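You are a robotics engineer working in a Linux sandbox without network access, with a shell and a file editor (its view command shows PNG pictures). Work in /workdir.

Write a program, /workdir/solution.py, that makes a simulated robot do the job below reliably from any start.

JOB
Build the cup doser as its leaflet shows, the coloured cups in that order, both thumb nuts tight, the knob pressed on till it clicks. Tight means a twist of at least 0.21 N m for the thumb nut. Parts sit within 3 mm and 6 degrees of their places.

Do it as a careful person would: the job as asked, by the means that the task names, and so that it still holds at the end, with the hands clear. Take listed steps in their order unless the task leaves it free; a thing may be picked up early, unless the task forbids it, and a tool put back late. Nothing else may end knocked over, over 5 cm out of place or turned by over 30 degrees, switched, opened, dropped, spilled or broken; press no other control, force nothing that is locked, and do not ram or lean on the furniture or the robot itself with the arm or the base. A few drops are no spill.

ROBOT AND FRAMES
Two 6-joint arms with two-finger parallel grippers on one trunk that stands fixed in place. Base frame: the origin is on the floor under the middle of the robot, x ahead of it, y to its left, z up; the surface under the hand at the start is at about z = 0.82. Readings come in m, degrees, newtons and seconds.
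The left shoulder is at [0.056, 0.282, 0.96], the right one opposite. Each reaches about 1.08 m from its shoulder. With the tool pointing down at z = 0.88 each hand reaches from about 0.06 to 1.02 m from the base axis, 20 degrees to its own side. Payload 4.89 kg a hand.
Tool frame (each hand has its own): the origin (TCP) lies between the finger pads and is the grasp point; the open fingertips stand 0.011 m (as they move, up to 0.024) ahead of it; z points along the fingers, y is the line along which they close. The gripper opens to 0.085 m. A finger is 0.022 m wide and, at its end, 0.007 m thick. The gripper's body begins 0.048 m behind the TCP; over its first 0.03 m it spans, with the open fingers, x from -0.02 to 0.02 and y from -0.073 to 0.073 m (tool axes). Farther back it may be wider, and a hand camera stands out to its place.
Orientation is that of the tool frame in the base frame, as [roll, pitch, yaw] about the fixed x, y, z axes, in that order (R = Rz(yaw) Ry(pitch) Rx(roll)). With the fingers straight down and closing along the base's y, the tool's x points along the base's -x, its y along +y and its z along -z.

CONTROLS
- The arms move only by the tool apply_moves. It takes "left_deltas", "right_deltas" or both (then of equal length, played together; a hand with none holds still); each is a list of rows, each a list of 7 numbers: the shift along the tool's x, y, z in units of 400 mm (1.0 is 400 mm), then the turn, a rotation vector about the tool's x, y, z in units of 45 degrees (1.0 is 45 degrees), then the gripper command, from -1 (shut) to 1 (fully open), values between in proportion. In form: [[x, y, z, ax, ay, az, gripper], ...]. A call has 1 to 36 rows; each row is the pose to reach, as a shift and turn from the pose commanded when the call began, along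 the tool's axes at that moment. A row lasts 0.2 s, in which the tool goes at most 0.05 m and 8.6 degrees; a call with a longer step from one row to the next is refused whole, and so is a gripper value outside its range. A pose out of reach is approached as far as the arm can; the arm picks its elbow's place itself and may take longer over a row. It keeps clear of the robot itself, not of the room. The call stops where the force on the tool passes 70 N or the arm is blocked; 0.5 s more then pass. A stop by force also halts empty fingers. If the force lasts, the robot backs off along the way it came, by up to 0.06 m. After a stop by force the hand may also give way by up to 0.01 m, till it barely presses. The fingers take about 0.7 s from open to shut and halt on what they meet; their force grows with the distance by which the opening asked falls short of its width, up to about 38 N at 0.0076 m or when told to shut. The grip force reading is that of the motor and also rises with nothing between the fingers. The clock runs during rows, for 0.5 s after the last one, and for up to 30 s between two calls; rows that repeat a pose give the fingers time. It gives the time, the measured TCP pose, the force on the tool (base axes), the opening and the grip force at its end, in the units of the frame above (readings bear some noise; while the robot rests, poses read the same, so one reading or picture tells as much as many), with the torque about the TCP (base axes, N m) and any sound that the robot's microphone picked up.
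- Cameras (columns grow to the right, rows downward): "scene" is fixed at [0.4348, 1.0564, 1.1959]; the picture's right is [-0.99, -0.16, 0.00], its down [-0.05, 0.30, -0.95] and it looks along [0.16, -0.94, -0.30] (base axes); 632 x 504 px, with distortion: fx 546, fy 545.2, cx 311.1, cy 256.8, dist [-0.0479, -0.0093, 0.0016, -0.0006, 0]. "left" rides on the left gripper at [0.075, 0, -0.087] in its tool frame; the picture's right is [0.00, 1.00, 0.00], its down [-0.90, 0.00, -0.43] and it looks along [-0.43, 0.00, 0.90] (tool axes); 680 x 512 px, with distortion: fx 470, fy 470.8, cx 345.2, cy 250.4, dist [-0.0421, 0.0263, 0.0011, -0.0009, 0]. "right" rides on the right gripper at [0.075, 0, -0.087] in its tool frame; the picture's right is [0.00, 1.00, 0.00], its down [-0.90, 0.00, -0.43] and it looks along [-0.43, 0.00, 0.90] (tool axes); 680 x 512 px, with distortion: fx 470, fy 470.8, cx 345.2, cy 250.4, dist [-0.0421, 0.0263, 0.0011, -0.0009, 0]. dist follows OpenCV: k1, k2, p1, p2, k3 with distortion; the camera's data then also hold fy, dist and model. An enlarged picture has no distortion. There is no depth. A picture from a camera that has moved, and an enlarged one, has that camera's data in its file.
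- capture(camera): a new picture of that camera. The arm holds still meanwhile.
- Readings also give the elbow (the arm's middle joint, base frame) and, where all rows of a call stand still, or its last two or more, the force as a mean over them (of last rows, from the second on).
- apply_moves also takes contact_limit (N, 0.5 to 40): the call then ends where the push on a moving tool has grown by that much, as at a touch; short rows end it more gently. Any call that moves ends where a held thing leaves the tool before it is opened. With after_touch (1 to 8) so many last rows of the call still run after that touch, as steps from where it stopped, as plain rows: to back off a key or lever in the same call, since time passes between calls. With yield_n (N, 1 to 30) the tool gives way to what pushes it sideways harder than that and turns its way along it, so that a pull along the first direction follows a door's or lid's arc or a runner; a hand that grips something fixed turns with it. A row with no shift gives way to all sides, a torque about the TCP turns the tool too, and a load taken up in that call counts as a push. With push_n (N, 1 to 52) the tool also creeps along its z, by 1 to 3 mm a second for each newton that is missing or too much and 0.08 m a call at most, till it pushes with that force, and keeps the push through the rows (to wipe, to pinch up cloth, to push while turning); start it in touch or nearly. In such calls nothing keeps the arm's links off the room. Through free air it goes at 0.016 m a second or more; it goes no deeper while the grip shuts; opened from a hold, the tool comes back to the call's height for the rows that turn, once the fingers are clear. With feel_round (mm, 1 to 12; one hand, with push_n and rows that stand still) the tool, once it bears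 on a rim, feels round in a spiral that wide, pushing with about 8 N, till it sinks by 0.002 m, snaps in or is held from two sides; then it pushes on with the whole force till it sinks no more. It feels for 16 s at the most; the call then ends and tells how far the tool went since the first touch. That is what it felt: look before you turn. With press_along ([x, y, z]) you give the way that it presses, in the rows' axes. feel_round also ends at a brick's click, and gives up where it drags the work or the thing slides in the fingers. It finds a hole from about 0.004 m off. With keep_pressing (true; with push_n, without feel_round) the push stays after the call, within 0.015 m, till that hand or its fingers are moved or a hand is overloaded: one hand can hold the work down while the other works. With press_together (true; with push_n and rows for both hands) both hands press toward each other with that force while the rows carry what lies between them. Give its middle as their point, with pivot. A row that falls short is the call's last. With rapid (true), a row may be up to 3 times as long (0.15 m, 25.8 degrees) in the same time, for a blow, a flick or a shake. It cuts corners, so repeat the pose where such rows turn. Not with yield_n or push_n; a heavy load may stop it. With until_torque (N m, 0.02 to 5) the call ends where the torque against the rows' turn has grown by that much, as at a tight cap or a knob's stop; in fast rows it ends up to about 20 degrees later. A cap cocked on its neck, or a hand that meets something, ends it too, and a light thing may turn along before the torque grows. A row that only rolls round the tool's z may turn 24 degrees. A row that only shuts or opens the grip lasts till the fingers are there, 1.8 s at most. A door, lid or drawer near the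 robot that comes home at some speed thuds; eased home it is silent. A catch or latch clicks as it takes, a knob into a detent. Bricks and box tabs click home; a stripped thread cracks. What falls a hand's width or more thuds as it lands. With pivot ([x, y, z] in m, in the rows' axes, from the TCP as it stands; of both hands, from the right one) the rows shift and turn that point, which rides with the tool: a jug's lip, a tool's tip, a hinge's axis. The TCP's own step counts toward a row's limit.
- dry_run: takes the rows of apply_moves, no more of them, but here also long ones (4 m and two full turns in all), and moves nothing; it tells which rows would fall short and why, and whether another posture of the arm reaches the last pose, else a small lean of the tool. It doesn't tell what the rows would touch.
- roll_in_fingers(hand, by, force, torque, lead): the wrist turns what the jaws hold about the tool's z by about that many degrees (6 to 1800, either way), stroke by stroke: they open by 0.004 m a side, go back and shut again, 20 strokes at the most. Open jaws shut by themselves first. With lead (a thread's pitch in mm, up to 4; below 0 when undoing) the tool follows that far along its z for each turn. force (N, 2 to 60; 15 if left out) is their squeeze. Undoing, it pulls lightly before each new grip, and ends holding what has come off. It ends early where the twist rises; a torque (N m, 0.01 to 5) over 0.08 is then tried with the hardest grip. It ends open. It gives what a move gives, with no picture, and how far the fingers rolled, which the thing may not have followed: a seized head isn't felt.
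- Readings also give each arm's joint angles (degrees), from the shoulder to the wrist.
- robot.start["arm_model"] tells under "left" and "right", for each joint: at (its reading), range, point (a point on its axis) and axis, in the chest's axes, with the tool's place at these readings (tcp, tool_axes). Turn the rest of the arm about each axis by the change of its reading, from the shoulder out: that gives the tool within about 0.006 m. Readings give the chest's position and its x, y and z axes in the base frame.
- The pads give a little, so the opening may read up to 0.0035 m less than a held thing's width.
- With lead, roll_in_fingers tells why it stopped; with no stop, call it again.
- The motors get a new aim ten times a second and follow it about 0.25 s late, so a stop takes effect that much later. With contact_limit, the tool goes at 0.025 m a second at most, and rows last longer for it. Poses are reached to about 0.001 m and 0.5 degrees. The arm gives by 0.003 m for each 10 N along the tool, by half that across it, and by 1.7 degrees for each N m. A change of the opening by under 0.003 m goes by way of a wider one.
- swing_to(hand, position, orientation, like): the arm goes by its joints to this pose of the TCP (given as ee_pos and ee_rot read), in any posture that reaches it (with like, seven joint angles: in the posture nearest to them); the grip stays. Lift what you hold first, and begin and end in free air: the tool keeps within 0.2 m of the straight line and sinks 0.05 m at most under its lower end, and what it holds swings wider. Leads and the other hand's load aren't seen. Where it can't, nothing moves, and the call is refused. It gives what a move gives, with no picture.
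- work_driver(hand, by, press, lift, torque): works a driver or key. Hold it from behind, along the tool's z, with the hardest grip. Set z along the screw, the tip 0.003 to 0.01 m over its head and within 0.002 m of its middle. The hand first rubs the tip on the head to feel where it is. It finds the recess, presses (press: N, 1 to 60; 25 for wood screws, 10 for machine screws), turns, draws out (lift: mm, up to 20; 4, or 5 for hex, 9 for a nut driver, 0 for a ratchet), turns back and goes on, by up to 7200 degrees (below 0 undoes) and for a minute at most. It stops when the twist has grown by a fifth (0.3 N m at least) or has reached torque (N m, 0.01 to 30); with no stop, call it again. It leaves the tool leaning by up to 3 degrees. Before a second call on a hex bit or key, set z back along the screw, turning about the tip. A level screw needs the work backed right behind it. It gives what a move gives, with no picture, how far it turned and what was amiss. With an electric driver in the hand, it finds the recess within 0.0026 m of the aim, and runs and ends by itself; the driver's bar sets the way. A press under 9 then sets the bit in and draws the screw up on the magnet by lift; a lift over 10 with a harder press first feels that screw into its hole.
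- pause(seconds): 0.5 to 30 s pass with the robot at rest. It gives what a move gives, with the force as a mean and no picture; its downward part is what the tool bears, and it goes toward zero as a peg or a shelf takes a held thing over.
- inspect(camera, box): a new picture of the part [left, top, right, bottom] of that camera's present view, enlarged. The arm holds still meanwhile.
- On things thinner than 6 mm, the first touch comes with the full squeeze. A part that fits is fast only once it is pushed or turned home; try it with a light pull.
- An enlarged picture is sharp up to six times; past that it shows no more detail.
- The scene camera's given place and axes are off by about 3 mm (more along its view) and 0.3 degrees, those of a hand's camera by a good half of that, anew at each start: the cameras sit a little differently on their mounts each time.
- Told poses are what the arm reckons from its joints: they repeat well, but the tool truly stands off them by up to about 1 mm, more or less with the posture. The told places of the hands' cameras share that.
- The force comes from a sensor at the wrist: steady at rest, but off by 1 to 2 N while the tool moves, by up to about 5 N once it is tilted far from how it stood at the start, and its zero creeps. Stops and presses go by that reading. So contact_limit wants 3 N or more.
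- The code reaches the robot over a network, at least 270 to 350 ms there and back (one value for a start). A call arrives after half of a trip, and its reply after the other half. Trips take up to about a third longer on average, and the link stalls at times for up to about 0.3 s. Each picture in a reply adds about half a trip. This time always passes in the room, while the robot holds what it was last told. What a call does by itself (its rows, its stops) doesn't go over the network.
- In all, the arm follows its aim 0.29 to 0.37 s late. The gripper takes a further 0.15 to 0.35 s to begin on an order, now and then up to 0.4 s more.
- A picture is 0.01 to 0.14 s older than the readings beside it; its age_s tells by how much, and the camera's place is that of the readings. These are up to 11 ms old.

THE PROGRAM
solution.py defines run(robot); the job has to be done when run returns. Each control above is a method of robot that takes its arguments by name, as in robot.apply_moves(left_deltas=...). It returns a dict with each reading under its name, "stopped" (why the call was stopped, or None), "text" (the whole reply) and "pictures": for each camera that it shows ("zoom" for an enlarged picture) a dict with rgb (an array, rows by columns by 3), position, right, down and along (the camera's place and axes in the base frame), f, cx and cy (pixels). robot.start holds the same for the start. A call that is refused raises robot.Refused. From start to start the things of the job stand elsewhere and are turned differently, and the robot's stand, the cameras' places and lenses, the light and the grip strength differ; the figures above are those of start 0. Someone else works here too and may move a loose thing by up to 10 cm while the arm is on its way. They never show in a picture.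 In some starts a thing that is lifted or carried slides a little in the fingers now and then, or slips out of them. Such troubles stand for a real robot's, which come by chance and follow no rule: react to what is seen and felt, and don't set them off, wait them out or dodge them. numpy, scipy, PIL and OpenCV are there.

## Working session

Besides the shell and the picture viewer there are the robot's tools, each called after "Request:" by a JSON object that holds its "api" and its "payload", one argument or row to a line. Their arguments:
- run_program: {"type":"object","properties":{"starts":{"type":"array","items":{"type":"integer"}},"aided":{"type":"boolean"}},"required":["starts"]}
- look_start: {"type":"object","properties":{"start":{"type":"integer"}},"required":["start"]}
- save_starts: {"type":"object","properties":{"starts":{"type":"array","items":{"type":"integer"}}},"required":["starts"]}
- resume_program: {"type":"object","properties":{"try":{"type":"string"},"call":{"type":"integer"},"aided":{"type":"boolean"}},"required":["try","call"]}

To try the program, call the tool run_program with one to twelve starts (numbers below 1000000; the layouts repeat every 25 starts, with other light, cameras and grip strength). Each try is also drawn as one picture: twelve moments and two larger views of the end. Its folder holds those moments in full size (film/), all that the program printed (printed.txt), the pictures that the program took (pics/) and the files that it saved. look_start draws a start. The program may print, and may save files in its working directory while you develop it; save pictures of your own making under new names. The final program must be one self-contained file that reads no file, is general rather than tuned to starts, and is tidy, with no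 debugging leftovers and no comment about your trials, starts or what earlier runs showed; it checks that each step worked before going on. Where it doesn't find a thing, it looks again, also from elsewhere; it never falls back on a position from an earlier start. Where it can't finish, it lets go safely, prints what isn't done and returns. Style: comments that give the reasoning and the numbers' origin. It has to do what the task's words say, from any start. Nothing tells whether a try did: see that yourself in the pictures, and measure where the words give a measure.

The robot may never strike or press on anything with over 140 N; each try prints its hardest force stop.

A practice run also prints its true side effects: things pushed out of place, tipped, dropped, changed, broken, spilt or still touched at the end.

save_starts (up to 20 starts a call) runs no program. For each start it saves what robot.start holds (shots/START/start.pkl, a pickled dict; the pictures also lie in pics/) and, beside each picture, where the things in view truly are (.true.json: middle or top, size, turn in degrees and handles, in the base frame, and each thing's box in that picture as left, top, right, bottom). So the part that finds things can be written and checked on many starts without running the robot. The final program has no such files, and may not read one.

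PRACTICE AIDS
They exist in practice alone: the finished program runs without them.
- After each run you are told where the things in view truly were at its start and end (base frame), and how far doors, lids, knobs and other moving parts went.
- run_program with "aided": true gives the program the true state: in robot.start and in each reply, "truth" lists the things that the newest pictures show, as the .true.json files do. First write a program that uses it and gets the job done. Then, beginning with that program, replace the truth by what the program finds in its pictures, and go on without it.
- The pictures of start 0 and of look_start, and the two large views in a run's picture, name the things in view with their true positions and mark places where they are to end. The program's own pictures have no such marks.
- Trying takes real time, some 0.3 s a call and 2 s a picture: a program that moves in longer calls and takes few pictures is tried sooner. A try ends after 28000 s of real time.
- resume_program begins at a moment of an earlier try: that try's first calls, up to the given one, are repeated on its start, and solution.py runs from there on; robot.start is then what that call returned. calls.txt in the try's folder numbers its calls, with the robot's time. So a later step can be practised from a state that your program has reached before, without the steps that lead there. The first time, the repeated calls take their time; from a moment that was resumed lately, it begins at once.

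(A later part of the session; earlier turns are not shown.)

```bash
cd /workdir && cat src/a_head.py src/b_shapes.py
```

```text
"""Build the cup doser as its leaflet shows.

The hand cameras find everything by laying the known outlines of the parts over
their pictures. Each part is stood up if need be, gripped, measured again in the
fingers, lowered onto its place by feel and checked by eye before the next one.

Lengths are in metres and angles in degrees, but the shapes are written in
millimetres. A pose is a 4 x 4 matrix.
"""
import functools
import itertools

import cv2
import numpy as np
from scipy.spatial.transform import Rotation

MM = 0.001
UP = np.array([0.0, 0.0, 1.0])
DOWN = np.diag([-1.0, 1.0, -1.0])  # tool axes: fingers down, camera on the robot's side


class Trouble(Exception):
    """A step cannot be finished."""


class Mishap(Trouble):
    """Something went wrong that another attempt may put right."""


# ---------------------------------------------------------------- geometry

def unit(v):
    return v / np.maximum(np.linalg.norm(v, axis=-1, keepdims=True), 1e-12)


def turn(axis, degrees):
    return Rotation.from_euler(axis, degrees, degrees=True).as_matrix()


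def pose(position=(0, 0, 0), axes=None):
    T = np.eye(4)
    T[:3, 3] = position
    if axes is not None:
        T[:3, :3] = axes
    return T


def inverse(T):
    return pose(-T[:3, :3].T @ T[:3, 3], T[:3, :3].T)


def carry(T, points):
    return np.asarray(points, float) @ T[:3, :3].T + T[:3, 3]


def shifted(T, by):
    return pose(T[:3, 3] + by, T[:3, :3])


def nudged(T, step, about):
    """T, shifted by step[:3] and turned by the rotation vector step[3:] about a point."""
    R = Rotation.from_rotvec(step[3:]).as_matrix()
    return pose(R @ (T[:3, 3] - about) + about + step[:3], R @ T[:3, :3])


def tool_axes(yaw, pitch=0.0, roll=0.0):
    """Pitch tips the tool about its closing line; above 0 the camera rises."""
    return Rotation.from_euler('xyz', [roll, pitch, yaw], degrees=True).as_matrix() @ DOWN


def tool_angles(T):
    """Yaw, pitch and roll of a tool pose, or of many."""
    R = T[..., :3, :3] @ DOWN
    return np.degrees([np.arctan2(R[..., 1, 0], R[..., 0, 0]), np.arcsin(np.clip(-R[..., 2, 0], -1, 1)),
                       np.arctan2(R[..., 2, 1], R[..., 2, 2])])


def heading(T):
    return np.degrees(np.arctan2(T[1, 0], T[0, 0]))


def lean(T):
    """Angle between a part's axis and the vertical."""
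    return np.degrees(np.arccos(np.clip(T[2, 2], -1, 1)))


def wrapped(angle, period=360.0):
    return (angle + period / 2) % period - period / 2


def apart(a, b):
    """Level distance between two points."""
    return float(np.hypot(a[0] - b[0], a[1] - b[1]))


def ring(radius, count):
    angles = np.arange(count) * 2 * np.pi / count
    return radius * np.column_stack([np.cos(angles), np.sin(angles), 0 * angles])


def outside(beyond):
    """Signed distance from a body, given how far a point lies beyond each pair of its faces."""
    return np.linalg.norm(np.maximum(beyond, 0), axis=-1) + np.minimum(beyond.max(axis=-1), 0)


# ---------------------------------------------------------------- shapes

class Shape:
    """A body made of turned pieces and blocks, with the edges that show on it.

    turned: (x, y, [(radius, z), ...]) from the bottom up
    blocks: (x0, x1, y0, y1, z0, z1)
    wells:  (x, y, radius, z0, z1), hollows that one can look into
    rims:   (x, y, z, radius), circular edges
    frames: (x0, x1, y0, y1, z), rectangular edges
    """

    def __init__(self, name, turned=(), blocks=(), wells=(), rims=(), frames=()):
        self.name = name
        self.turned = [(np.array([x, y, 0]) * MM, np.array(side) * MM) for x, y, side in turned]
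        self.blocks = np.reshape(blocks, (-1, 3, 2)) * MM
        self.wells = np.reshape(wells, (-1, 5)) * MM
        points, tangents = [np.zeros((0, 3))], [np.zeros((0, 3))]
        for x, y, z, radius in rims:
            spokes = ring(1.0, int(np.clip(3 * radius, 20, 90)))
            points.append((radius * spokes + [x, y, z]) * MM)
            tangents.append(np.cross(UP, spokes))
        for x0, x1, y0, y1, z in frames:
            corners = np.array([[x0, y0, z], [x1, y0, z], [x1, y1, z], [x0, y1, z]]) * MM
            for a, b in zip(corners, np.roll(corners, 1, axis=0)):
                line = self._line(a, b, 5 * MM)
                points.append(line[0])
                tangents.append(line[1])
        self.creases = np.vstack(points), np.vstack(tangents)
        hull = [ring(r, 24) + at + z * UP for at, side in self.turned for r, z in side]
        hull += [np.array(list(itertools.product(*block))) for block in self.blocks]
        self.hull = np.vstack(hull)
        self.skin = np.vstack([self.hull, self.creases[0]])[::3]
        self.middle = (self.hull.min(axis=0) + self.hull.max(axis=0)) / 2
        self.size = np.linalg.norm(self.hull - self.middle, axis=1).max()
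        self.height = self.hull[:, 2].max()

    @staticmethod
    def _line(a, b, pitch):
        count = max(2, int(np.linalg.norm(b - a) / pitch))
        share = (np.arange(count)[:, None] + 0.5) / count
        return a + share * (b - a), np.tile(unit(b - a), (count, 1))

    def edges(self, eye):
        """Points on the edges that an eye (in the shape's axes) sees, and their directions."""
        lines = [self.creases]
        for at, side in self.turned:
            to_eye = eye - at
            off_axis, bearing = np.hypot(*to_eye[:2]), np.arctan2(to_eye[1], to_eye[0])
            for (r0, z0), (r1, z1) in zip(side, side[1:]):
                # The sight grazes a cone where the cone, drawn on to the eye's height,
                # is touched by a tangent from the eye.
                radius = r0 + (r1 - r0) * (to_eye[2] - z0) / max(z1 - z0, 1e-9)
                if z1 - z0 < 3 * MM or abs(radius) > 0.9 * off_axis:
                    continue
                for sign in (-1, 1):
                    angle = bearing + sign * np.arccos(radius / off_axis)
                    spoke = np.array([np.cos(angle), np.sin(angle), 0])
                    # Seen nearly end-on, a flank is short and earns fewer points.
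                    pitch = 1.6 * MM * np.linalg.norm(to_eye) / off_axis
                    lines.append(self._line(at + r0 * spoke + z0 * UP, at + r1 * spoke + z1 * UP, pitch))
            for below, (r, z), above in zip(side, side[1:], side[2:]):
                # A gentle bend shows only where one of its sides faces the eye and the other does not.
                if below[1] < z < above[1] and r > 10 * MM:
                    spokes = ring(1.0, int(3 * r / MM))
                    sights = to_eye - r * spokes - z * UP
                    facing = [(sights * spokes).sum(axis=1) - sights[:, 2] * (r1 - r) / (z1 - z)
                              for r1, z1 in (below, above)]
                    spokes = spokes[facing[0] * facing[1] < 0]
                    lines.append((at + r * spokes + z * UP, np.cross(UP, spokes)))
        points, tangents = (np.vstack(column) for column in zip(*lines))
        seen = np.flatnonzero(~self.hides(points, eye))
        # A rim seen edge-on would pile its points on one line, so each small cell of the view keeps one.
        sight = unit(eye - self.middle)
        across = unit(np.cross(sight, [0.6, 0.8, 0.01]))
        rays = points[seen] - eye
        rays *= np.linalg.norm(eye - self.middle) / np.abs(rays @ sight)[:, None]
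        cells = np.floor(rays @ across / (1.4 * MM)) + 1e4 * np.floor(rays @ np.cross(sight, across) / (1.4 * MM))
        seen = seen[np.unique(cells, return_index=True)[1]]
        return points[seen], tangents[seen]

    def hides(self, points, eye):
        """Which points have this body between them and the eye?"""
        steps = np.geomspace(0.6 * MM, 0.11, 44)[:, None]
        p = points[:, None] + steps * unit(eye - points)[:, None]
        x, y, z = np.moveaxis(p, -1, 0)
        skin = 0.25 * MM  # so that a body does not hide its own edges
        solid = np.zeros(z.shape, bool)
        for at, side in self.turned:
            radius = np.minimum(*(np.interp(z + dz, side[:, 1], side[:, 0], 0, 0) for dz in (-skin, skin)))
            solid |= np.hypot(x - at[0], y - at[1]) < radius - skin
        for block in self.blocks:
            solid |= ((p > block[:, 0] + skin) & (p < block[:, 1] - skin)).all(axis=-1)
        for x0, y0, radius, z0, z1 in self.wells:
            solid &= (np.hypot(x - x0, y - y0) > radius) | (z < z0) | (z > z1)
        return solid.any(axis=1)

    def distance(self, points):
        """Signed distance of points (in the shape's axes) from the body, wells filled in."""
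        found = [outside(np.abs(points - block.mean(axis=1)) - np.ptp(block, axis=1) / 2)
                 for block in self.blocks]
        z = points[..., 2]
        for at, side in self.turned:
            off_axis = np.hypot(points[..., 0] - at[0], points[..., 1] - at[1])
            for (r0, z0), (r1, z1) in zip(side, side[1:]):
                if z1 > z0:
                    slant = (z1 - z0) / np.hypot(z1 - z0, r1 - r0)
                    radial = (off_axis - np.interp(z, [z0, z1], [r0, r1])) * slant
                    found.append(outside(np.stack([radial, np.maximum(z0 - z, z - z1)], axis=-1)))
        return np.min(found, axis=0)


class Kind(Shape):
    """A loose part of the kit. Its origin is the middle of its underside.

    colour:    what it looks like, a key of Picture.likeness
    lying:     the lean of its axis when it lies on its side
    period:    after how many degrees about its axis it looks the same (0: it is round)
    two_ended: it may go in either way up
    """

    def __init__(self, name, colour, lying=90, period=0, two_ended=False, **body):
        super().__init__(name, **body)
        self.colour, self.lying, self.period, self.two_ended = colour, lying, period, two_ended


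class Thing:
    """A shape at a pose; the pose is None while its place is not known."""

    def __init__(self, shape, T=None):
        self.shape, self.T, self.last_seen = shape, T, None
        self.failures = []  # the arms and tilts with which handling it went wrong

    @property
    def middle(self):
        return carry(self.T, self.shape.middle)

    def lose(self):
        self.last_seen, self.T = self.middle, None


# The sizes were measured in enlarged pictures of the hand cameras.
POST_Y, POST_TOP, CUP_CIRCLE = 105, 75, 48
CUP_HOLES = [(CUP_CIRCLE * np.cos(a), CUP_CIRCLE * np.sin(a)) for a in np.radians(30 + 60 * np.arange(6))]

# The base's origin is the foot of the spindle; x points to the leaflet, y to the red stripe.
STRIPE = (-70.5, -60.5, 45, 117.5, 0)
OUTLET = (0, CUP_CIRCLE, 0, 11.4)
BASE = Shape(
    'base', blocks=[(-74, 74, -125, 125, -16, 0)],
    turned=[(0, 0, [(6, 0), (6, POST_TOP - 1.5), (4.5, POST_TOP)])]
    + [(0, y, [(4, 0), (4, POST_TOP - 1), (3, POST_TOP)]) for y in (-POST_Y, POST_Y)],
    rims=[OUTLET, (0, 0, POST_TOP, 4.5), (0, 0, POST_TOP - 1.5, 6)]
    + [(0, y, POST_TOP, 3) for y in (-POST_Y, POST_Y)],
    frames=[STRIPE, (-73.7, 73.7, -124.7, 124.7, -0.6)])

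COLLAR = Kind(
    'collar', 'brass', two_ended=True,
    turned=[(0, 0, [(15, 0), (15, 18)])],
    rims=[(0, 0, z, r) for z in (0.2, 17.8) for r in (14.8, 6.7)])
WHEEL = Kind(
    'wheel', 'white', period=60,
    turned=[(0, 0, [(72, 0), (72, 8), (14, 8), (14, 31)])],
    wells=[(x, y, 12.85, 0, 8) for x, y in CUP_HOLES],
    rims=[(0, 0, 8, 72), (0, 0, 0, 72), (0, 0, 30.8, 13.9), (0, 0, 30.8, 6.6)]
    + [(x, y, 8, 12.85) for x, y in CUP_HOLES])
CUP = {colour: Kind(
    colour + ' cup', colour, lying=83,
    turned=[(0, 0, [(12.5, 0), (12.5, 26), (15.5, 26), (15.5, 40)])],
    wells=[(0, 0, bore + 1.5, 37, 40)],
    rims=[(0, 0, 0.2, 12.3), (0, 0, 26, 15.5), (0, 0, 39.8, 15.35), (0, 0, 38, bore), (0, 0, 0, bore)])
    for colour, bore in (('red', 10.1), ('yellow', 8.6), ('green', 7.1))}
SPACER = Kind(
    'spacer', 'black', two_ended=True,
    turned=[(0, 0, [(10, 0), (10, 51)])],
    rims=[(0, 0, z, r) for z in (0.2, 50.8) for r in (9.85, 4.9)])
BRIDGE = Kind(
    'bridge', 'navy', period=360,
    blocks=[(-21, 21, -122, 122, 0, 8)], frames=[(-21, 21, -122, 122, z) for z in (0, 8)],
    rims=[(0, -POST_Y, 8, 4.55), (0, POST_Y, 8, 4.55), (0, 0, 8, 6.6), (0, -CUP_CIRCLE, 8, 10.4)])
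NUT = Kind(
    'thumb nut', 'metal',
    turned=[(0, 0, [(9, 0), (9, 4), (14.7, 4), (14.7, 16)])],
    rims=[(0, 0, 0.2, 8.9), (0, 0, 4.2, 14.5), (0, 0, 15.8, 14.5), (0, 0, 15.8, 4.5), (0, 0, 0.2, 4.5)])
KNOB = Kind(
    'knob', 'red',
    turned=[(0, 0, [(13, 0), (13, 18), (11.5, 20.5), (6, 22)])],
    rims=[(0, 0, 0.2, 12.9), (0, 0, 0.2, 6.4), (0, 0, 19, 12.6)])
THROAT = Kind(
    'feed throat', 'metal', lying=69,
    turned=[(0, 0, [(10, 0), (10, 16), (15, 16), (15, 20.4), (26.6, 43), (26.6, 64)])],
    wells=[(0, 0, 25.75, 44.5, 64)],
    rims=[(0, 0, 0.3, 9.7), (0, 0, 16, 15), (0, 0, 44.8, 25.3), (0, 0, 64, 25.7), (0, 0, 64, 27)])

# The workplace round the base, in the base's axes.
BENCH_Z, BOARD_Z = -26, -16
BOARD_X, BOARD_Y = (-82, 158), (-430, 430)
GROUND = Shape('bench', blocks=[
    (-95, 420, -1000, 1000, -150, BENCH_Z),
    (*BOARD_X, *BOARD_Y, -40, BOARD_Z)])
FIXTURES = [
    Shape('rests of the bridge', blocks=[(98, 154, y - 6, y + 6, BOARD_Z, -4) for y in (-70, 70)]),
    Shape('pegs', turned=[(106, y, [(4.5, BOARD_Z), (4.5, -2)]) for y in (330, 380)]),
    Shape('socket', turned=[(106, -370, [(17, BOARD_Z), (17, 0)])]),
    Shape('pillar', blocks=[(280, 420, 200, 340, BENCH_Z, 900)]),
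    Shape('guard door', blocks=[(350, 420, -900, 200, 180, 900)]),
    Shape('control box', blocks=[(175, 420, 545, 900, BENCH_Z, 130)]),
    Shape('tray of caps', blocks=[(-40, 80, 555, 720, BENCH_Z, 10)]),
    Shape('height gauge', blocks=[(175, 290, -635, -485, BENCH_Z, 0), (190, 270, -635, -505, 0, 320)]),
    Shape('rack of tubes', blocks=[(140, 420, -1000, -635, BENCH_Z, 190)]),
    Shape('scales', blocks=[(-90, 140, -1000, -665, BENCH_Z, 30)])]
LEAFLET = Shape('leaflet', blocks=[(0, 310, -155, 260, -100, 0)])
LEAFLET_POSE = pose(np.array([236, 0, BENCH_Z + 4]) * MM, turn('y', -60))
```

```bash
cd /workdir && cat src/c_vision.py src/d_arm.py
```

```text
# ---------------------------------------------------------------- pictures

def fingertip(gap):
    """How far the fingertips stand ahead of the TCP: 11 mm when open, 24 mm at most, on 57 mm links."""
    return (np.sqrt(57.15 ** 2 - (gap / MM / 2 - 5.9) ** 2) - 32.95) * MM


def ramp(value, none, full):
    return np.clip((value - none) / (full - none), 0, 1)


class Picture:
    """One picture of a hand camera, with the state of that hand."""

    def __init__(self, shot, arm, aim=None):
        self.arm, self.gap = arm, arm.gap
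        self.rgb = shot['rgb']
        axes = np.column_stack([shot['right'], shot['down'], shot['along']])
        self.told = pose(shot['position'], Rotation.from_matrix(axes).as_matrix())
        self.told_tool = shifted(arm.T, -arm.bias)
        self.focal = np.array([shot['f'], shot.get('fy', shot['f'])])
        self.centre = np.array([shot['cx'], shot['cy']])
        self.lens = shot.get('dist', np.zeros(5))
        self.aim = carry(self.told, [0, 0, 0.33]) if aim is None else aim
        # An edge is to count by its contrast, whatever the light. The slopes of the logarithm
        # would peak on its dark side, so these are divided by its bright side instead.
        smooth = self.smooth()
        bright = cv2.blur(cv2.dilate(smooth, None, iterations=4), (3, 3))
        self.slopes = [cv2.Sobel(smooth, cv2.CV_32F, dx, 1 - dx, scale=0.125) / bright for dx in (1, 0)]
        # Most of a picture is plain, so its median slope is the grain.
        self.faint = 0.006 + 3 * float(np.median(np.linalg.norm(self.slopes[0], axis=-1)))
        self.fingers = np.zeros(self.rgb.shape[:2], np.uint8)
        tip, inner = fingertip(self.gap), self.gap / 2 - 0.5 * MM
        for side in (-1, 1):
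            corners = [(x * half, side * (inner + y * thick), z) for x in (-1, 1) for y in (0, 1)
                       for half, thick, z in ((0.0125, 0.009, tip + 0.0015), (0.014, 0.018, tip - 0.03),
                                              (0.021, 0.04, tip - 0.05))]
            self.fingers |= self.covered_by(carry(self.tool, corners))

    def smooth(self):
        return cv2.GaussianBlur(self.rgb.astype(np.float32) + 25, (0, 0), 0.9)  # the 25 damps grain in the dark

    def tone(self):
        return np.log(self.smooth())

    def hues(self):
        """The logarithms of red over green, of green over blue and of the brightness, free of colour cast."""
        rgb = cv2.GaussianBlur(self.rgb.astype(np.float32), (0, 0), 1.0) / self.arm.white.astype(np.float32)
        red, green, blue = np.moveaxis(np.log(rgb + 10), -1, 0)
        return np.array([red - green, green - blue, (red + green + blue) / 3], np.float16)

    def likeness(self, colour):
        """How like a colour of the kit each pixel is, from 0 to 1.

        The limits lie between the values that parts, board and bench show.
        """
        warm, sunny, light = self.hues.astype(np.float32)
        gold = warm / np.maximum(sunny, 0.05)
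        grey = [(np.abs(warm), 0.17, 0.1), (np.abs(sunny), 0.2, 0.12)]
        tests = {
            'red': [(warm, 0.25, 0.5), (sunny, 0.45, 0.25)],
            'yellow': [(sunny, 0.3, 0.55), (warm, -0.2, -0.08), (gold, 0.24, 0.16)],
            'brass': [(sunny, 0.15, 0.3), (gold, 0.12, 0.2), (gold, 0.9, 0.6)],
            'green': [(warm, -0.2, -0.35), (sunny, 0.02, 0.15)],
            'navy': [(sunny, -0.19, -0.27), (warm, -0.32, -0.24)],
            'black': grey + [(light, 4.75, 4.35)],
            'white': grey + [(light, 4.8, 5.15)],
            'metal': grey}
        return np.prod([ramp(*test) for test in tests[colour]], axis=0)

    def rough_edges(self):
        """Widened edges at about a pixel to the millimetre, in 8 maps by direction, and the scale."""
        shrink = min(1.0, 1100 / self.scale(self.aim))
        tone = cv2.resize(self.tone(), None, fx=shrink, fy=shrink, interpolation=cv2.INTER_AREA)
        gx, gy = (cv2.Sobel(tone, cv2.CV_32F, dx, 1 - dx, scale=0.125) for dx in (1, 0))
        seen = cv2.resize(cv2.dilate(self.fingers, None), tone.shape[1::-1], interpolation=cv2.INTER_NEAREST) == 0
        maps = []
        for angle in np.arange(8) * np.pi / 8:
            c, s = np.float32([np.cos(angle), np.sin(angle)])
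            true = np.maximum(np.linalg.norm(gx * c + gy * s, axis=-1) - np.linalg.norm(gy * c - gx * s, axis=-1), 0)
            clear = cv2.GaussianBlur(cv2.dilate(true ** 2 / (true ** 2 + 0.028 ** 2), None), (0, 0), 1.0)
            # An expected edge that is missing counts against a pose; a hidden one does not count.
            maps.append(np.pad((clear - 0.3) * seen, 1))
        return np.array(maps, np.float16), shrink

    @property
    def tool(self):
        return shifted(self.told_tool, self.arm.bias)

    @property
    def camera(self):
        return shifted(self.told @ self.arm.mount, self.arm.bias)

    @property
    def eye(self):
        return self.camera[:3, 3]

    def project(self, points):
        p = carry(inverse(self.camera), points)
        # Far outside the picture the lens formula folds back; the clip keeps such points out.
        x, y = np.moveaxis(np.clip(p[..., :2] / np.maximum(p[..., 2:], 0.005), -1.3, 1.3), -1, 0)
        k1, k2, p1, p2, k3 = self.lens
        r2 = x * x + y * y
        radial = 1 + r2 * (k1 + r2 * (k2 + r2 * k3))
        bent = [x * radial + 2 * p1 * x * y + p2 * (r2 + 2 * x * x),
                y * radial + p1 * (r2 + 2 * y * y) + 2 * p2 * x * y]
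        return np.stack(bent, axis=-1) * self.focal + self.centre

    def scale(self, point):
        """Pixels to the metre at a point."""
        return self.focal[0] / max(carry(inverse(self.camera), point)[2], 0.02)

    @staticmethod
    def sample(image, pixels, beyond=0):
        pixels = np.atleast_2d(pixels).astype(np.float32)
        flat = pixels if pixels.ndim == 3 else pixels[None]
        values = cv2.remap(image, flat, None, cv2.INTER_LINEAR, borderValue=(beyond,) * 3)
        return values if pixels.ndim == 3 else values[0]

    def covered_by(self, points):
        mask = np.zeros(self.rgb.shape[:2], np.uint8)
        outline = cv2.convexHull(np.round(self.project(points) * 8).astype(np.int32))
        return cv2.fillConvexPoly(mask, outline, 1, shift=3)

    def shows(self, points):
        """Which points lie in the picture and not behind a finger?"""
        pixels = self.project(points)
        inside = ((pixels > 3) & (pixels < np.array(self.rgb.shape[1::-1]) - 4)).all(axis=-1)
        between = np.abs(carry(inverse(self.tool), points)[..., 1]) < self.gap / 2 + 0.5 * MM
        return inside & (between | (self.sample(self.fingers, pixels) == 0))

    def flat(self, image, frame, xs, ys):
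        """The image laid on the plane z = 0 of a frame: rows along x, columns along y."""
        points = carry(frame, np.stack(np.meshgrid(xs, ys, [0.0], indexing='ij'), axis=-1)[:, :, 0])
        return self.sample(image, self.project(points)), self.shows(points)


def outline(picture, thing, others=()):
    """Points and directions of those edges of a thing that the picture should show."""
    points, tangents = thing.shape.edges(carry(inverse(thing.T), picture.eye))
    points, tangents = carry(thing.T, points), tangents @ thing.T[:3, :3].T
    seen = picture.shows(points)
    sight = unit(picture.eye - thing.middle)
    for other in others:
        to_other = other.middle - thing.middle
        if other is thing or np.linalg.norm(np.cross(to_other, sight)) > other.shape.size + thing.shape.size:
            continue
        if seen.any():
            back = inverse(other.T)
            seen[seen] = ~other.shape.hides(carry(back, points[seen]), carry(back, picture.eye))
    return points[seen], tangents[seen]


def find_edges(picture, points, tangents, reach):
    """Look across each expected edge, up to reach either way, for the real one.

    Gives the direction of the search, how far along it the edge lies, and its
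    clearness from 0 to 1.
    """
    across = unit(np.cross(tangents, points - picture.eye))
    pixels = picture.project(points)
    stride = (picture.project(points + 0.1 * MM * across) - pixels) / (0.1 * MM)
    scale = np.maximum(np.linalg.norm(stride, axis=1), 1.0)
    dx, dy = (stride / scale[:, None]).T[:, :, None, None]
    span = max(reach * np.median(scale), 1.2)
    steps = np.arange(-np.ceil(2 * span) - 1, np.ceil(2 * span) + 2) / 2
    path = pixels[:, None] + steps[:, None] * (stride / scale[:, None])[:, None]
    gx, gy = (picture.sample(slope, path) for slope in picture.slopes)
    strength = np.linalg.norm(gx * dx + gy * dy, axis=-1)
    skew = np.linalg.norm(gy * dx - gx * dy, axis=-1)
    left, mid, right = strength[:, :-2], strength[:, 1:-1], strength[:, 2:]
    true = np.maximum(mid - 1.5 * skew[:, 1:-1], 0) * ((mid >= left) & (mid > right))
    merit = np.sqrt(true) * np.exp(-(steps[1:-1] / span) ** 2)
    best = np.arange(len(points)), merit.argmax(axis=1)
    bend = np.minimum(left[best] - 2 * mid[best] + right[best], -1e-9)
    offset = steps[1:-1][best[1]] + np.clip(0.25 * (left[best] - right[best]) / bend, -0.25, 0.25)
    return across, offset / scale, true[best] ** 2 / (true[best] ** 2 + picture.faint ** 2)


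def edge_equations(picture, thing, others, reach):
    """Points, search directions, misses and weights of a thing's edges in a picture."""
    points, tangents = outline(picture, thing, others)
    if len(points) < 4:
        return np.zeros((0, 3)), np.zeros((0, 3)), np.zeros(0), np.zeros(0)
    across, miss, clear = find_edges(picture, points, tangents, reach)
    pixel = 1 / picture.scale(thing.middle)
    # Neighbouring points err together, so each counts as good to a pixel and 0.3 mm only.
    weight = clear / (1 + (miss / max(0.4 * reach, 0.5 * pixel)) ** 2) / (pixel ** 2 + (0.3 * MM) ** 2)
    return points, across, miss, weight


def fit(thing, pictures, slack, axes=np.eye(3), others=(), reach=3 * MM, swell=1e-6, riders=()):
    """Move a thing till its edges lie on those in the pictures.

    slack tells how far it may be off along (mm) and about (degrees) the given axes, and
    swell by what share it may look larger or smaller than its shape. Riders move with it.
    """
    spread = np.concatenate([np.multiply(slack[:3], MM), np.radians(slack[3:]), [swell]])
    frame = np.eye(7)
    frame[:6, :6] = np.kron(np.eye(2), axes)
    prior = frame @ np.diag(1 / spread ** 2) @ frame.T
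    moved = np.zeros(7)
    for width in np.geomspace(reach, 0.5 * MM, 6).tolist() + [0.5 * MM]:
        normal, pull, middle = prior.copy(), -prior @ moved, thing.middle
        for picture, body in itertools.product(pictures, (thing, *riders)):
            points, across, miss, weight = edge_equations(picture, body, others, width)
            arms = points - middle
            rows = np.column_stack([across, np.cross(arms, across), (arms * across).sum(axis=1)])
            normal += rows.T @ (rows * weight[:, None])
            pull += rows.T @ (miss * weight)
        step = np.linalg.solve(normal, pull)[:6]
        moved[:6] += step
        for body in (thing, *riders):
            body.T = nudged(body.T, step, middle)
    return thing


def calibrate(arm, base, pictures):
    """Find how the camera really sits on the hand, from views of the base from several sides."""
    # The mount is good to about 1.7 mm and 0.17 degrees; the base stands level.
    spread = np.concatenate([[0.02] * 3, np.radians([0.05, 0.05, 5]), [0.002] * 3, np.radians([0.2] * 3)])
    prior, moved = np.diag(1 / spread ** 2), np.zeros(12)
    for width in np.geomspace(5 * MM, 0.6 * MM, 8):
        normal, pull, middle = prior.copy(), -prior @ moved, base.middle
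        for picture in pictures:
            points, across, miss, weight = edge_equations(picture, base, (), width)
            axes = picture.camera[:3, :3]
            rows = np.hstack([across, np.cross(points - middle, across),
                              -across @ axes, -np.cross(points - picture.eye, across) @ axes])
            normal += rows.T @ (rows * weight[:, None])
            pull += rows.T @ (miss * weight)
        step = np.linalg.solve(normal, pull)
        moved += step
        base.T = nudged(base.T, step[:6], middle)
        arm.mount = arm.mount @ nudged(np.eye(4), step[6:], np.zeros(3))


def edge_share(thing, pictures, others=()):
    """The share of a thing's expected edges that the pictures show, and their number per picture."""
    clearness, views = [np.zeros(0)], 0
    for picture in pictures:
        points, tangents = outline(picture, thing, others)
        if len(points) >= 12:
            _, miss, clear = find_edges(picture, points, tangents, 0.7 * MM)
            tolerance = 0.5 * MM + 0.6 / picture.scale(thing.middle)
            clearness.append(clear * np.exp(-(miss / tolerance) ** 4))
            views += 1
    clearness = np.concatenate(clearness)
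    return (clearness.mean(), len(clearness) / views) if views else (0.0, 0)


def white_of(base, pictures):
    """The colour cast of a camera, read off the base's white plate."""
    points = carry(base.T, ring(0.045, 24) * [1, 1.8, 1])
    white = np.median([picture.sample(picture.rgb, picture.project(points)) for picture in pictures], axis=(0, 1))
    return white / white.mean()


# ---------------------------------------------------------------- arms

OPEN = 0.085
CAMERA = np.array([0.075, 0, -0.087])      # in the tool's axes
CAMERA_ALONG = np.array([-0.431, 0, 0.902])


class Arm:
    """One arm with its gripper and camera."""

    def __init__(self, robot, name):
        self.robot, self.name = robot, name
        self.side = 1 if name == 'left' else -1
        self.mount = np.eye(4)  # the camera's true pose in its told one
        self.white = np.ones(3)  # its colour cast
        self.bias = np.zeros(3)  # added to the told places, so that both arms agree on the base's
        self.opening = OPEN  # as ordered
        self.load, self.grasp = None, None  # the part in the hand, and its pose in the tool's axes
        self.heard = ''  # the sounds picked up during its calls
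        self.lens = robot.start['pictures'][name]
        self.note(robot.start)
        # Link lengths, from the points that the robot's model gives on the joints' axes.
        model = robot.start['arm_model'][name]
        point, across = np.array(model['point']), np.array(model['axis'][1])
        self.shoulder = point[0] + robot.start['chest position']
        self.offset = (point[6] - point[0]) @ across
        self.upper, self.fore = (np.linalg.norm(np.cross(point[j] - point[i], across)) for i, j in ((1, 3), (3, 4)))
        self.wrist = abs((point[6] - point[5]) @ model['axis'][5])
        self.hand = (model['tcp'] - point[5]) @ np.array(model['tool_axes'][2])
        self.hand_limit = model['range'][6][1]

    def note(self, reply):
        self.reply = reply
        self.T = pose(reply[self.name + '_ee_pos'] + self.bias, turn('xyz', reply[self.name + '_ee_rot']))
        self.gap = min(reply[self.name + '_finger_gap'], OPEN)
        self.force = np.array(reply[self.name + '_ft_force'])
        self.twist = reply[self.name + '_ft_torque'][2]
        self.last_joint = reply[self.name + '_joint angles'][-1]
        if self.load:
            self.load.T = self.T @ self.grasp
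        return reply

    def call(self, control, **arguments):
        try:
            reply = getattr(self.robot, control)(**arguments)
        except self.robot.Refused as refusal:
            raise Mishap('%s was refused: %s' % (control, refusal))
        self.heard += str(reply.get('heard') or '')
        return reply

    def links(self, poses):
        """For tool poses: which are in easy reach, and where the elbow and the wrist's joints lie."""
        along = poses[:, :3, 2]
        wrist = poses[:, :3, 3] - self.hand * along
        out = wrist - self.shoulder
        level = np.maximum(np.hypot(out[:, 0], out[:, 1]), 0.2)
        swing = np.arctan2(out[:, 1], out[:, 0]) - np.arcsin(self.offset / level)
        ahead = np.column_stack([np.cos(swing), np.sin(swing), 0 * swing])
        across = np.cross(UP, ahead)
        link = np.cross(along, across)
        knuckle = wrist - self.wrist * unit(link)
        span = knuckle - self.offset * across - self.shoulder
        length = np.linalg.norm(span, axis=1, keepdims=True)
        foot = (length ** 2 + self.upper ** 2 - self.fore ** 2) / (2 * length)
        rise = np.sqrt(np.maximum(self.upper ** 2 - foot ** 2, 0))
        elbow = self.shoulder + foot * unit(span) + rise * np.cross(unit(span), across)
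        # The last joint reads 0 with the camera on the side of the wrist's link. It has to get
        # to its angle without passing its limit as the yaw goes there from 0.
        roll = np.degrees(np.arctan2(np.sum(np.cross(poses[:, :3, 0], unit(link)) * along, axis=1),
                                     -np.sum(poses[:, :3, 0] * unit(link), axis=1)))
        plain = np.degrees(swing - np.arctan2(-poses[:, 0, 1], poses[:, 1, 1]))
        roll = plain + wrapped(roll - plain)
        easy = ((length[:, 0] < self.upper + self.fore - 0.008) & (length[:, 0] > 0.25)
                & (np.linalg.norm(link, axis=1) > 0.38) & (np.abs(roll) < self.hand_limit - 8))
        return easy, elbow, knuckle - self.offset * across, knuckle, wrist

    def reaches(self, *poses):
        return bool(self.links(np.array(poses))[0].all())

    def row(self, T, origin):
        step = inverse(origin) @ T
        spin = Rotation.from_matrix(step[:3, :3]).as_rotvec(degrees=True)
        return [*(step[:3, 3] / 0.4).tolist(), *(spin / 45).tolist(), 2 * float(self.opening) / OPEN - 1]

    def play(self, rows, **options):
        reply = self.note(self.call('apply_moves', **{self.name + '_deltas': rows}, **options))
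        if self.load and ('left the tool' in str(reply['stopped']) or self.gap < 8 * MM):
            part, self.load = self.load, None
            part.lose()
            raise Mishap('the %s slipped out of the fingers' % part.shape.name)
        return reply

    def move(self, *stations, pace=0.04, **options):
        """Go through poses, at most pace a row. Tells whether nothing stopped the move."""
        path = way_through([self.T, *stations], pace)
        path += [path[-1]] * (1 if options else 2)  # the arm follows 0.3 s late
        origin = self.T
        while path:
            # A call takes 36 rows, and a rotation vector must stay under half a turn.
            count = next((i for i, T in enumerate(path[:36]) if np.trace(origin[:3, :3].T @ T[:3, :3]) < -0.7), 36)
            if self.play([self.row(T, origin) for T in path[:count]], **options)['stopped']:
                return False
            origin, path = path[:count][-1], path[count:]
        return True

    def grip(self, opening):
        """Order an opening and wait for the fingers."""
        self.opening = min(opening, OPEN)
        return self.play([self.row(self.T, self.T)] * 3)

    def screw(self, degrees, lead):
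        """Roll what stands between the fingers clockwise. Tells whether the twist rose."""
        before = self.last_joint
        # Up to 0.08 N m the robot keeps to its light grip.
        reply = self.note(self.call('roll_in_fingers', hand=self.name, by=degrees, torque=0.08, lead=lead))
        log('roll', reply['fingers rolled'], reply['stopped'], self.force, self.last_joint)
        # The wrist ends wound up, maybe by more than half a turn, so its joint tells the way back.
        self.opening, back = self.gap, self.last_joint - before
        self.play([self.row(self.T @ pose(axes=turn('z', angle)), self.T)
                   for angle in np.linspace(0, back, int(abs(back) / 8) + 2)[1:]])
        return bool(reply['stopped'])

    def look(self, at=None, radius=None):
        """A picture; given a ball, an enlarged one of just that."""
        if at is None:
            return Picture(self.call('capture', camera=self.name)['pictures'][self.name], self)
        lens = self.lens
        rows, columns = lens['rgb'].shape[:2]
        p = carry(inverse(self.T), at) - CAMERA
        depth = max(p @ CAMERA_ALONG, 0.03)
        middle = np.array([p[1], p @ np.cross(CAMERA_ALONG, [0, 1, 0])]) * lens['f'] / depth
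        size = np.array([columns, rows])
        half = size / 2 * np.clip(2 * radius * lens['f'] / depth / rows, 0.2, 1)
        middle = np.clip(middle + [lens['cx'], lens['cy']], half, size - half)
        box = np.concatenate([middle - half, middle + half]).round().astype(int).tolist()
        return Picture(self.call('inspect', camera=self.name, box=box)['pictures']['zoom'], self, at)


def way_through(stations, pace):
    """Poses, one a row, that start and end gently. The yaw never passes through 180 degrees."""
    states = np.array([[*T[:3, 3], *tool_angles(T)] for T in stations])
    steps = np.diff(states, axis=0)
    # A row may turn by 8.6 degrees.
    rows = np.maximum(np.linalg.norm(steps[:, :3], axis=1) / pace, np.abs(steps[:, 3:]).sum(axis=1) / 7.5)
    marks = np.concatenate([[0], np.cumsum(rows + 1e-6)])
    speeds = np.ones(int(marks[-1]) + 2)
    speeds[[0, -1]] = 0.5
    times = np.cumsum(speeds) / speeds.sum() * marks[-1]
    path = np.column_stack([np.interp(times, marks, column) for column in states.T])
    return [pose(state[:3], tool_axes(*state[3:])) for state in path]


def viewpoint(target, distance, yaw, pitch):
    """The tool pose from which the camera looks straight at a target."""
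    axes = tool_axes(yaw, pitch)
    return pose(target - axes @ (CAMERA + distance * CAMERA_ALONG), axes)
```

```bash
cd /workdir && cat src/e_bench.py src/f_find.py
```

```text
# ---------------------------------------------------------------- the bench

FAR = 0.04


def finger_points(gap):
    """Points on both fingers, in the tool's axes. They thicken towards their roots."""
    sections = ((0, 11, 7.5), (9, 11, 8), (18, 11, 10), (29, 12, 16), (40, 16, 25), (52, 20, 32))
    return np.array([(x * half * MM, side * (gap / 2 + y * thick * MM), fingertip(gap) - back * MM)
                     for back, half, thick in sections
                     for x in (-1, 0, 1) for y in (0, 1) for side in (-1, 1)])


# Balls (x, y, z, radius) that enclose the hand from its palm to the wrist, in the tool's axes.
HAND_BALLS = MM * np.array(
    [(0, y, z, 21) for y in (-53, -27, 0, 27, 53) for z in (-69, -95)]
    + [(0, 0, z, 43) for z in (-112, -140, -170)] + [(0, 0, z, 48) for z in (-205, -242, -270)]
    + [(50, 0, -115, 18), (80, 0, -100, 28)])


class Bench:
    """Where everything stands."""

    def __init__(self, base):
        self.base = base
        self.ground = Thing(GROUND, base.T)
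        self.fixtures = [Thing(shape, base.T) for shape in FIXTURES] + [Thing(LEAFLET, base.T @ LEAFLET_POSE)]
        self.parts = [Thing(kind) for kind in
                      (COLLAR, WHEEL, *CUP.values(), *CUP.values(), SPACER, SPACER, BRIDGE, NUT, NUT, KNOB, THROAT)]
        self.built = []
        self.perches = []  # poses on pins and in holes in which the part being fitted may have come to rest

    def at(self, x, y, z=0):
        """A point given in millimetres in the base's axes."""
        return carry(self.ground.T, np.array([x, y, z]) * MM)

    def things(self, without=None):
        return [self.base] + [p for p in self.parts if p.T is not None and p is not without]

    def loose(self):
        return [part for part in self.parts if part not in self.built]

    def room(self, points, without=None, radius=0.0, ground=True):
        """How far points are from anything else; more than FAR is not told apart."""
        least = np.full(points.shape[:-1], FAR + np.max(radius))
        if not points.size:
            return least
        low, high = points.reshape(-1, 3).min(axis=0), points.reshape(-1, 3).max(axis=0)
        for thing in self.things(without) + self.fixtures + [self.ground] * ground:
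            hull = carry(thing.T, thing.shape.hull)
            first, last = hull.min(axis=0) - least.max(), hull.max(axis=0) + least.max()
            if (first < high).all() and (last > low).all():
                near = ((points > first) & (points < last)).all(axis=-1)
                least[near] = np.minimum(least[near], thing.shape.distance(carry(inverse(thing.T), points[near])))
        return np.minimum(least - radius, FAR)

    def arm_room(self, arm, poses, without=None):
        """For tool poses, the room round the hand (without fingers) and the arm; -1 out of reach."""
        easy, elbow, outer, knuckle, wrist = arm.links(poses)
        joints = [a + share * (b - a) for a, b, shares in (
            (wrist, knuckle, (0.5, 1, 1.15)), (knuckle, outer, (0.5, 1, 1.15)), (outer, elbow, (0.15, 0.3, 0.5)))
            for share in shares]
        balls = np.concatenate([placed(poses, HAND_BALLS[:, :3]), np.stack(joints, axis=1)], axis=1)
        radius = np.concatenate([HAND_BALLS[:, 3], np.full(len(joints), 0.052)])
        room = np.full(len(poses), -1.0)
        room[easy] = self.room(balls[easy], without, radius).min(axis=1)
        return room

    def finger_room(self, poses, gap, without=None, ground=True):
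        return self.room(placed(poses, finger_points(gap)), without, ground=ground).min(axis=1)

    def height(self, points, without=None):
        """The height of what a part would rest on at these places: bench, board, base, wheel or bridge."""
        x, y, _ = np.moveaxis(carry(inverse(self.ground.T), points) / MM, -1, 0)
        on_board = (x > BOARD_X[0]) & (x < BOARD_X[1]) & (y > BOARD_Y[0]) & (y < BOARD_Y[1])
        z = self.ground.T[2, 3] + np.where(on_board, BOARD_Z, BENCH_Z) * MM
        for thing in self.things(without):
            if thing.shape in (BASE, WHEEL, BRIDGE):
                x, y, _ = np.moveaxis(carry(inverse(thing.T), points), -1, 0)
                if thing.shape is WHEEL:
                    over, top = np.hypot(x, y) < WHEEL.hull[:, 0].max(), 8 * MM
                else:
                    (_, length), (_, width), (_, top) = thing.shape.blocks[0]
                    over = (np.abs(x) < length) & (np.abs(y) < width)
                z = np.where(over, np.maximum(z, thing.T[2, 3] + top), z)
        return z


def placed(poses, points):
    """Points carried by each of many poses."""
    return np.einsum('nij,mj->nmi', poses[:, :3, :3], points) + poses[:, None, :3, 3]


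# ---------------------------------------------------------------- finding things

PITCH = 2 * MM  # of the views from above


def from_above(pictures, image_of, frame, xs, ys):
    """The pictures laid on the plane z = 0 of a frame, one layer each; NaN where one sees nothing."""
    layers = []
    for picture in pictures:
        view, seen = picture.flat(image_of(picture), frame, xs, ys)
        view[~seen] = np.nan
        layers.append(view)
    return np.array(layers)


def merged(layers):
    """The mean of the layers that see a place; elsewhere the mean of all."""
    count = np.isfinite(layers).sum(axis=0)
    return np.where(count > 0, np.nansum(layers, axis=0) / np.maximum(count, 1), np.nanmean(layers)).astype(np.float32)


def base_look(x, y):
    look = np.zeros(x.shape + (3,))
    look[(np.abs(x) < 74) & (np.abs(y) < 125)] = 1
    look[np.hypot(x - OUTLET[0], y - OUTLET[1]) < OUTLET[3]] = -1
    look[(x > STRIPE[0]) & (x < STRIPE[1]) & (y > STRIPE[2]) & (y < STRIPE[3])] = (1, -1, -1)
    return look, (np.abs(x) < 80) & (np.abs(y) < 131)


def wheel_look(x, y):
    holes = np.any([np.hypot(x - a, y - b) < 12.85 for a, b in CUP_HOLES], axis=0)
    return (np.hypot(x, y) < 72) - 2.0 * holes, np.hypot(x, y) < 80


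def bridge_look(x, y):
    holes = (np.hypot(x, y + CUP_CIRCLE) < 10.4) | (np.hypot(x, y) < 6.6)
    return ((np.abs(x) < 21) & (np.abs(y) < 122)) - 1.0 * holes, (np.abs(x) < 29) & (np.abs(y) < 130)


def spot(pictures, image_of, frame, look_of, yaws):
    """The pose in the plane z = 0 of a frame at which a flat pattern matches best."""
    half = 68
    xs, ys = np.arange(-150, 200) * PITCH, np.arange(-340, 340) * PITCH
    view = merged(from_above(pictures, image_of, frame, xs, ys))
    # A trace of ripple keeps the match defined where the view is blank.
    view += np.random.default_rng(0).normal(0, 0.03, view.shape).astype(np.float32)
    offsets = np.arange(-half, half + 1) * PITCH / MM
    grid = np.stack(np.meshgrid(offsets, offsets, indexing='ij'), axis=-1)
    found = []
    for yaw in yaws:
        look, mask = look_of(*np.moveaxis(grid @ turn('z', yaw)[:2, :2], -1, 0))
        match = cv2.matchTemplate(view, look.astype(np.float32), cv2.TM_CCOEFF_NORMED, mask=mask.astype(np.uint8))
        _, value, _, (column, row) = cv2.minMaxLoc(np.nan_to_num(match, posinf=0))
        found.append((value, frame @ pose([xs[row + half], ys[column + half], 0], turn('z', yaw))))
    return max(found, key=lambda item: item[0])[1]


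def find_flat(bench, kind, pictures):
    """The wheel or the bridge where it matches best, and how well (0 to 1)."""
    if kind is WHEEL:
        T = spot(pictures, lambda p: p.tone().mean(axis=-1), shifted(bench.ground.T, (BOARD_Z + 8) * MM * UP),
                 wheel_look, range(-30, 30, 6))
        options = [T]
    else:
        T = spot(pictures, lambda p: p.likeness('navy'), bench.ground.T, bridge_look, range(-90, 90, 4))
        options = [T, T @ pose(axes=turn('z', 180))]
    found = []
    for T, z in itertools.product(options, (BENCH_Z, BOARD_Z, BOARD_Z + 12)):  # the last: on the bridge's rests
        thing = Thing(kind, pose([T[0, 3], T[1, 3], bench.at(0, 0, z)[2]], T[:3, :3]))
        fit(thing, pictures, (10, 10, 2, 2, 2, 5), reach=5 * MM)
        found.append((thing, edge_share(thing, pictures)[0]))
    return max(found, key=lambda item: item[1])


def edge_tensor(picture):
    """The products of the slopes, scaled so that faint edges count as much as bold ones."""
    gx, gy = picture.slopes
    terms = np.stack([(a * b).sum(axis=-1) for a, b in ((gx, gx), (gy, gy), (gx, gy))], axis=-1)
    return cv2.GaussianBlur(terms / (terms[..., :1] + terms[..., 1:2] + (2 * picture.faint) ** 2), (0, 0), 1.5)


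def suspects(bench, kind, pictures, count, without=None):
    """Places where there is most sign of a kind that no known thing accounts for."""
    metal = kind.colour == 'metal'

    def evidence(picture):
        free = 1 - picture.fingers
        for thing in bench.things(without):
            if thing.shape.size < 0.06 or metal:
                free &= 1 - picture.covered_by(carry(thing.T, thing.shape.hull))
        free = cv2.erode(free, None, iterations=5 if metal else 2)
        return edge_tensor(picture) * free[..., None] if metal else picture.likeness(kind.colour) * free

    frame = shifted(bench.ground.T, -8 * MM * UP)
    xs, ys = np.arange(-50, 180) * PITCH, np.arange(-320, 321) * PITCH
    points = carry(frame, np.stack(np.meshgrid(xs, ys, [0.0], indexing='ij'), axis=-1)[:, :, 0])
    free = ~((xs[:, None] > 0.229) & (ys > -0.16))  # the leaflet stands there, and then the bench ends
    for shape in FIXTURES:
        free &= shape.distance(carry(inverse(bench.ground.T), points)) > 5 * MM
    if kind.colour == 'black':  # so is the floor in the shadow before the bench
        free[xs < -0.085] = False
    if metal:  # the print on the board's label is all edges
        free[np.ix_(xs < -0.048, (ys > 0.3) & (ys < 0.435))] = False
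    layers = from_above(pictures, evidence, frame, xs, ys)
    seen, sigma = np.isfinite(layers), 0.55 * kind.size / PITCH
    layers[:, ~free] = 0
    if metal:
        # Metal has the grey of the bench. It is told by edges that run every way; straight ones do not count.
        pooled = [cv2.GaussianBlur(np.nan_to_num(layer), (0, 0), sigma) for layer in layers]
        xx, yy, xy = np.moveaxis(pooled, -1, 0)
        layers, seen = 4 * (xx + yy - np.hypot(xx - yy, 2 * xy)), seen[..., 0]
    view = (np.where(seen, layers, 0).sum(axis=0) / np.maximum(seen.sum(axis=0), 1)).astype(np.float32)
    if not metal:
        # A blob of the part's size curves down every way; a long edge or a wide area does not.
        smooth = cv2.GaussianBlur(view, (0, 0), sigma)
        xx, yy, xy = (cv2.Sobel(smooth, cv2.CV_32F, *by, scale=sigma ** 2 / 4) for by in ((2, 0), (0, 2), (1, 1)))
        view = -(xx + yy) - 0.7 * np.hypot(xx - yy, 2 * xy)
    view[~free] = 0
    places = []
    while len(places) < count and view.max() > 0.02:
        row, column = np.unravel_index(view.argmax(), view.shape)
        places.append(points[row, column])
        cv2.circle(view, (int(column), int(row)), int((kind.size + 4 * MM) / PITCH), 0, -1)
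    return places


def colour_match(thing, pictures):
    """How well a thing's outline is filled with its colour, and holds all of it (0 to 1)."""
    values, kind = [], thing.shape
    for picture in pictures:
        if picture.shows(thing.middle[None])[0]:
            body = picture.covered_by(carry(thing.T, kind.hull))
            away = cv2.distanceTransform(1 - body, cv2.DIST_L2, 3) / picture.scale(thing.middle)
            like, free = picture.likeness(kind.colour), picture.fingers == 0
            halo = (away > 1.5 * MM) & (away < 7 * MM) & free
            spill = like[halo].mean() if halo.any() and kind.colour not in ('metal', 'white') else 0
            values.append(min(like[(body > 0) & free].sum() / max((body * free).sum(), 1) / 0.7, 1) * (1 - spill))
    return float(np.mean(values)) if values else 0.0


def resting_heights(bench, kind, axes, places, without):
    """The heights of a part's middle when it is let down at these places."""
    hull = (kind.hull - kind.middle) @ axes.T
    return (bench.height(places[:, None] + hull, without) - hull[:, 2]).max(axis=1)


def recognise(bench, kind, near, pictures, spread, without=None):
    """The pose of a round part near a point that the pictures bear out best, and how well (0 to 1)."""
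    pictures = [p for p in pictures if p.shows(near[None])[0]]
    offsets = np.arange(-spread, spread + 1e-6, 2 * MM)
    places = near + np.array([(x, y, 0) for x in offsets for y in offsets])
    others = bench.things(without)

    def best_place(axes):
        middles = places.copy()
        middles[:, 2] = resting_heights(bench, kind, axes, places, without)
        centre = np.array([near[0], near[1], np.median(middles[:, 2])])
        thing, total = Thing(kind, pose(centre - axes @ kind.middle, axes)), np.zeros(len(places))
        for picture in pictures:
            points, tangents = kind.edges(carry(inverse(thing.T), picture.eye))
            points = carry(thing.T, points)
            pixels = picture.project(points)
            dx, dy = (picture.project(points + MM * tangents @ axes.T) - pixels).T
            direction = np.round(np.arctan2(dx, -dy) * 8 / np.pi).astype(int) % 8
            maps, shrink = picture.rough_edges
            moved = pixels + (picture.project(middles) - picture.project(centre))[:, None]
            index = np.clip((moved + 0.5) * shrink + 1, 0, np.array(maps.shape[:0:-1]) - 1).astype(int)
            total += maps[direction, index[..., 1], index[..., 0]].sum(axis=1, dtype=float) / np.sqrt(len(points))
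        return total.max(), pose(middles[total.argmax()] - axes @ kind.middle, axes)

    def judged(T, perched=False):
        thing = fit(Thing(kind, T), pictures, (4, 4, 2, 8, 8, 8), others=others, reach=2.5 * MM)
        share, count = edge_share(thing, pictures, others)
        rests = resting_heights(bench, kind, thing.T[:3, :3], thing.middle + ring(3 * MM, 6), without)
        aloft = max(rests.min() - thing.middle[2], thing.middle[2] - rests.max(), 1.5 * MM) - 1.5 * MM
        match = colour_match(thing, pictures) / (1 if perched else 1 + (aloft / (5 * MM)) ** 2)
        # Of two poses that fit equally well, the one that explains more edges is the better.
        return (share - 0.3) * np.sqrt(count) * match, thing, share * match

    def best_of(leans, yaw_step, keep):
        found = []
        for angle in leans:
            if angle <= 90 or not kind.two_ended:
                yaws = range(0, 360, yaw_step) if angle % 180 else [0]
                rough = sorted((best_place(turn('z', yaw) @ turn('y', angle)) for yaw in yaws), key=lambda r: -r[0])
                found += rough[:1] + [r for r in rough if r[1][:3, 2] @ rough[0][1][:3, 2] < 0][:1]
        return [judged(T) for _, T in sorted(found, key=lambda r: -r[0])[:keep]]

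    if not pictures:
        return None, 0.0
    found = best_of((0, 180, kind.lying), 15, 4)
    found += [judged(T, True) for shape, T in bench.perches if shape is kind and apart(T[:3, 3], near) < spread + 0.03]
    # On a step, such as the board's edge, a part may lean at any angle.
    if np.ptp(bench.height(near + ring(spread + kind.size / 2, 12), without)) > 0:
        found += best_of((15, 30, 45, 60, 105, 135, 160), 30, 4)
    return max(found, key=lambda item: item[0])[1:]
```

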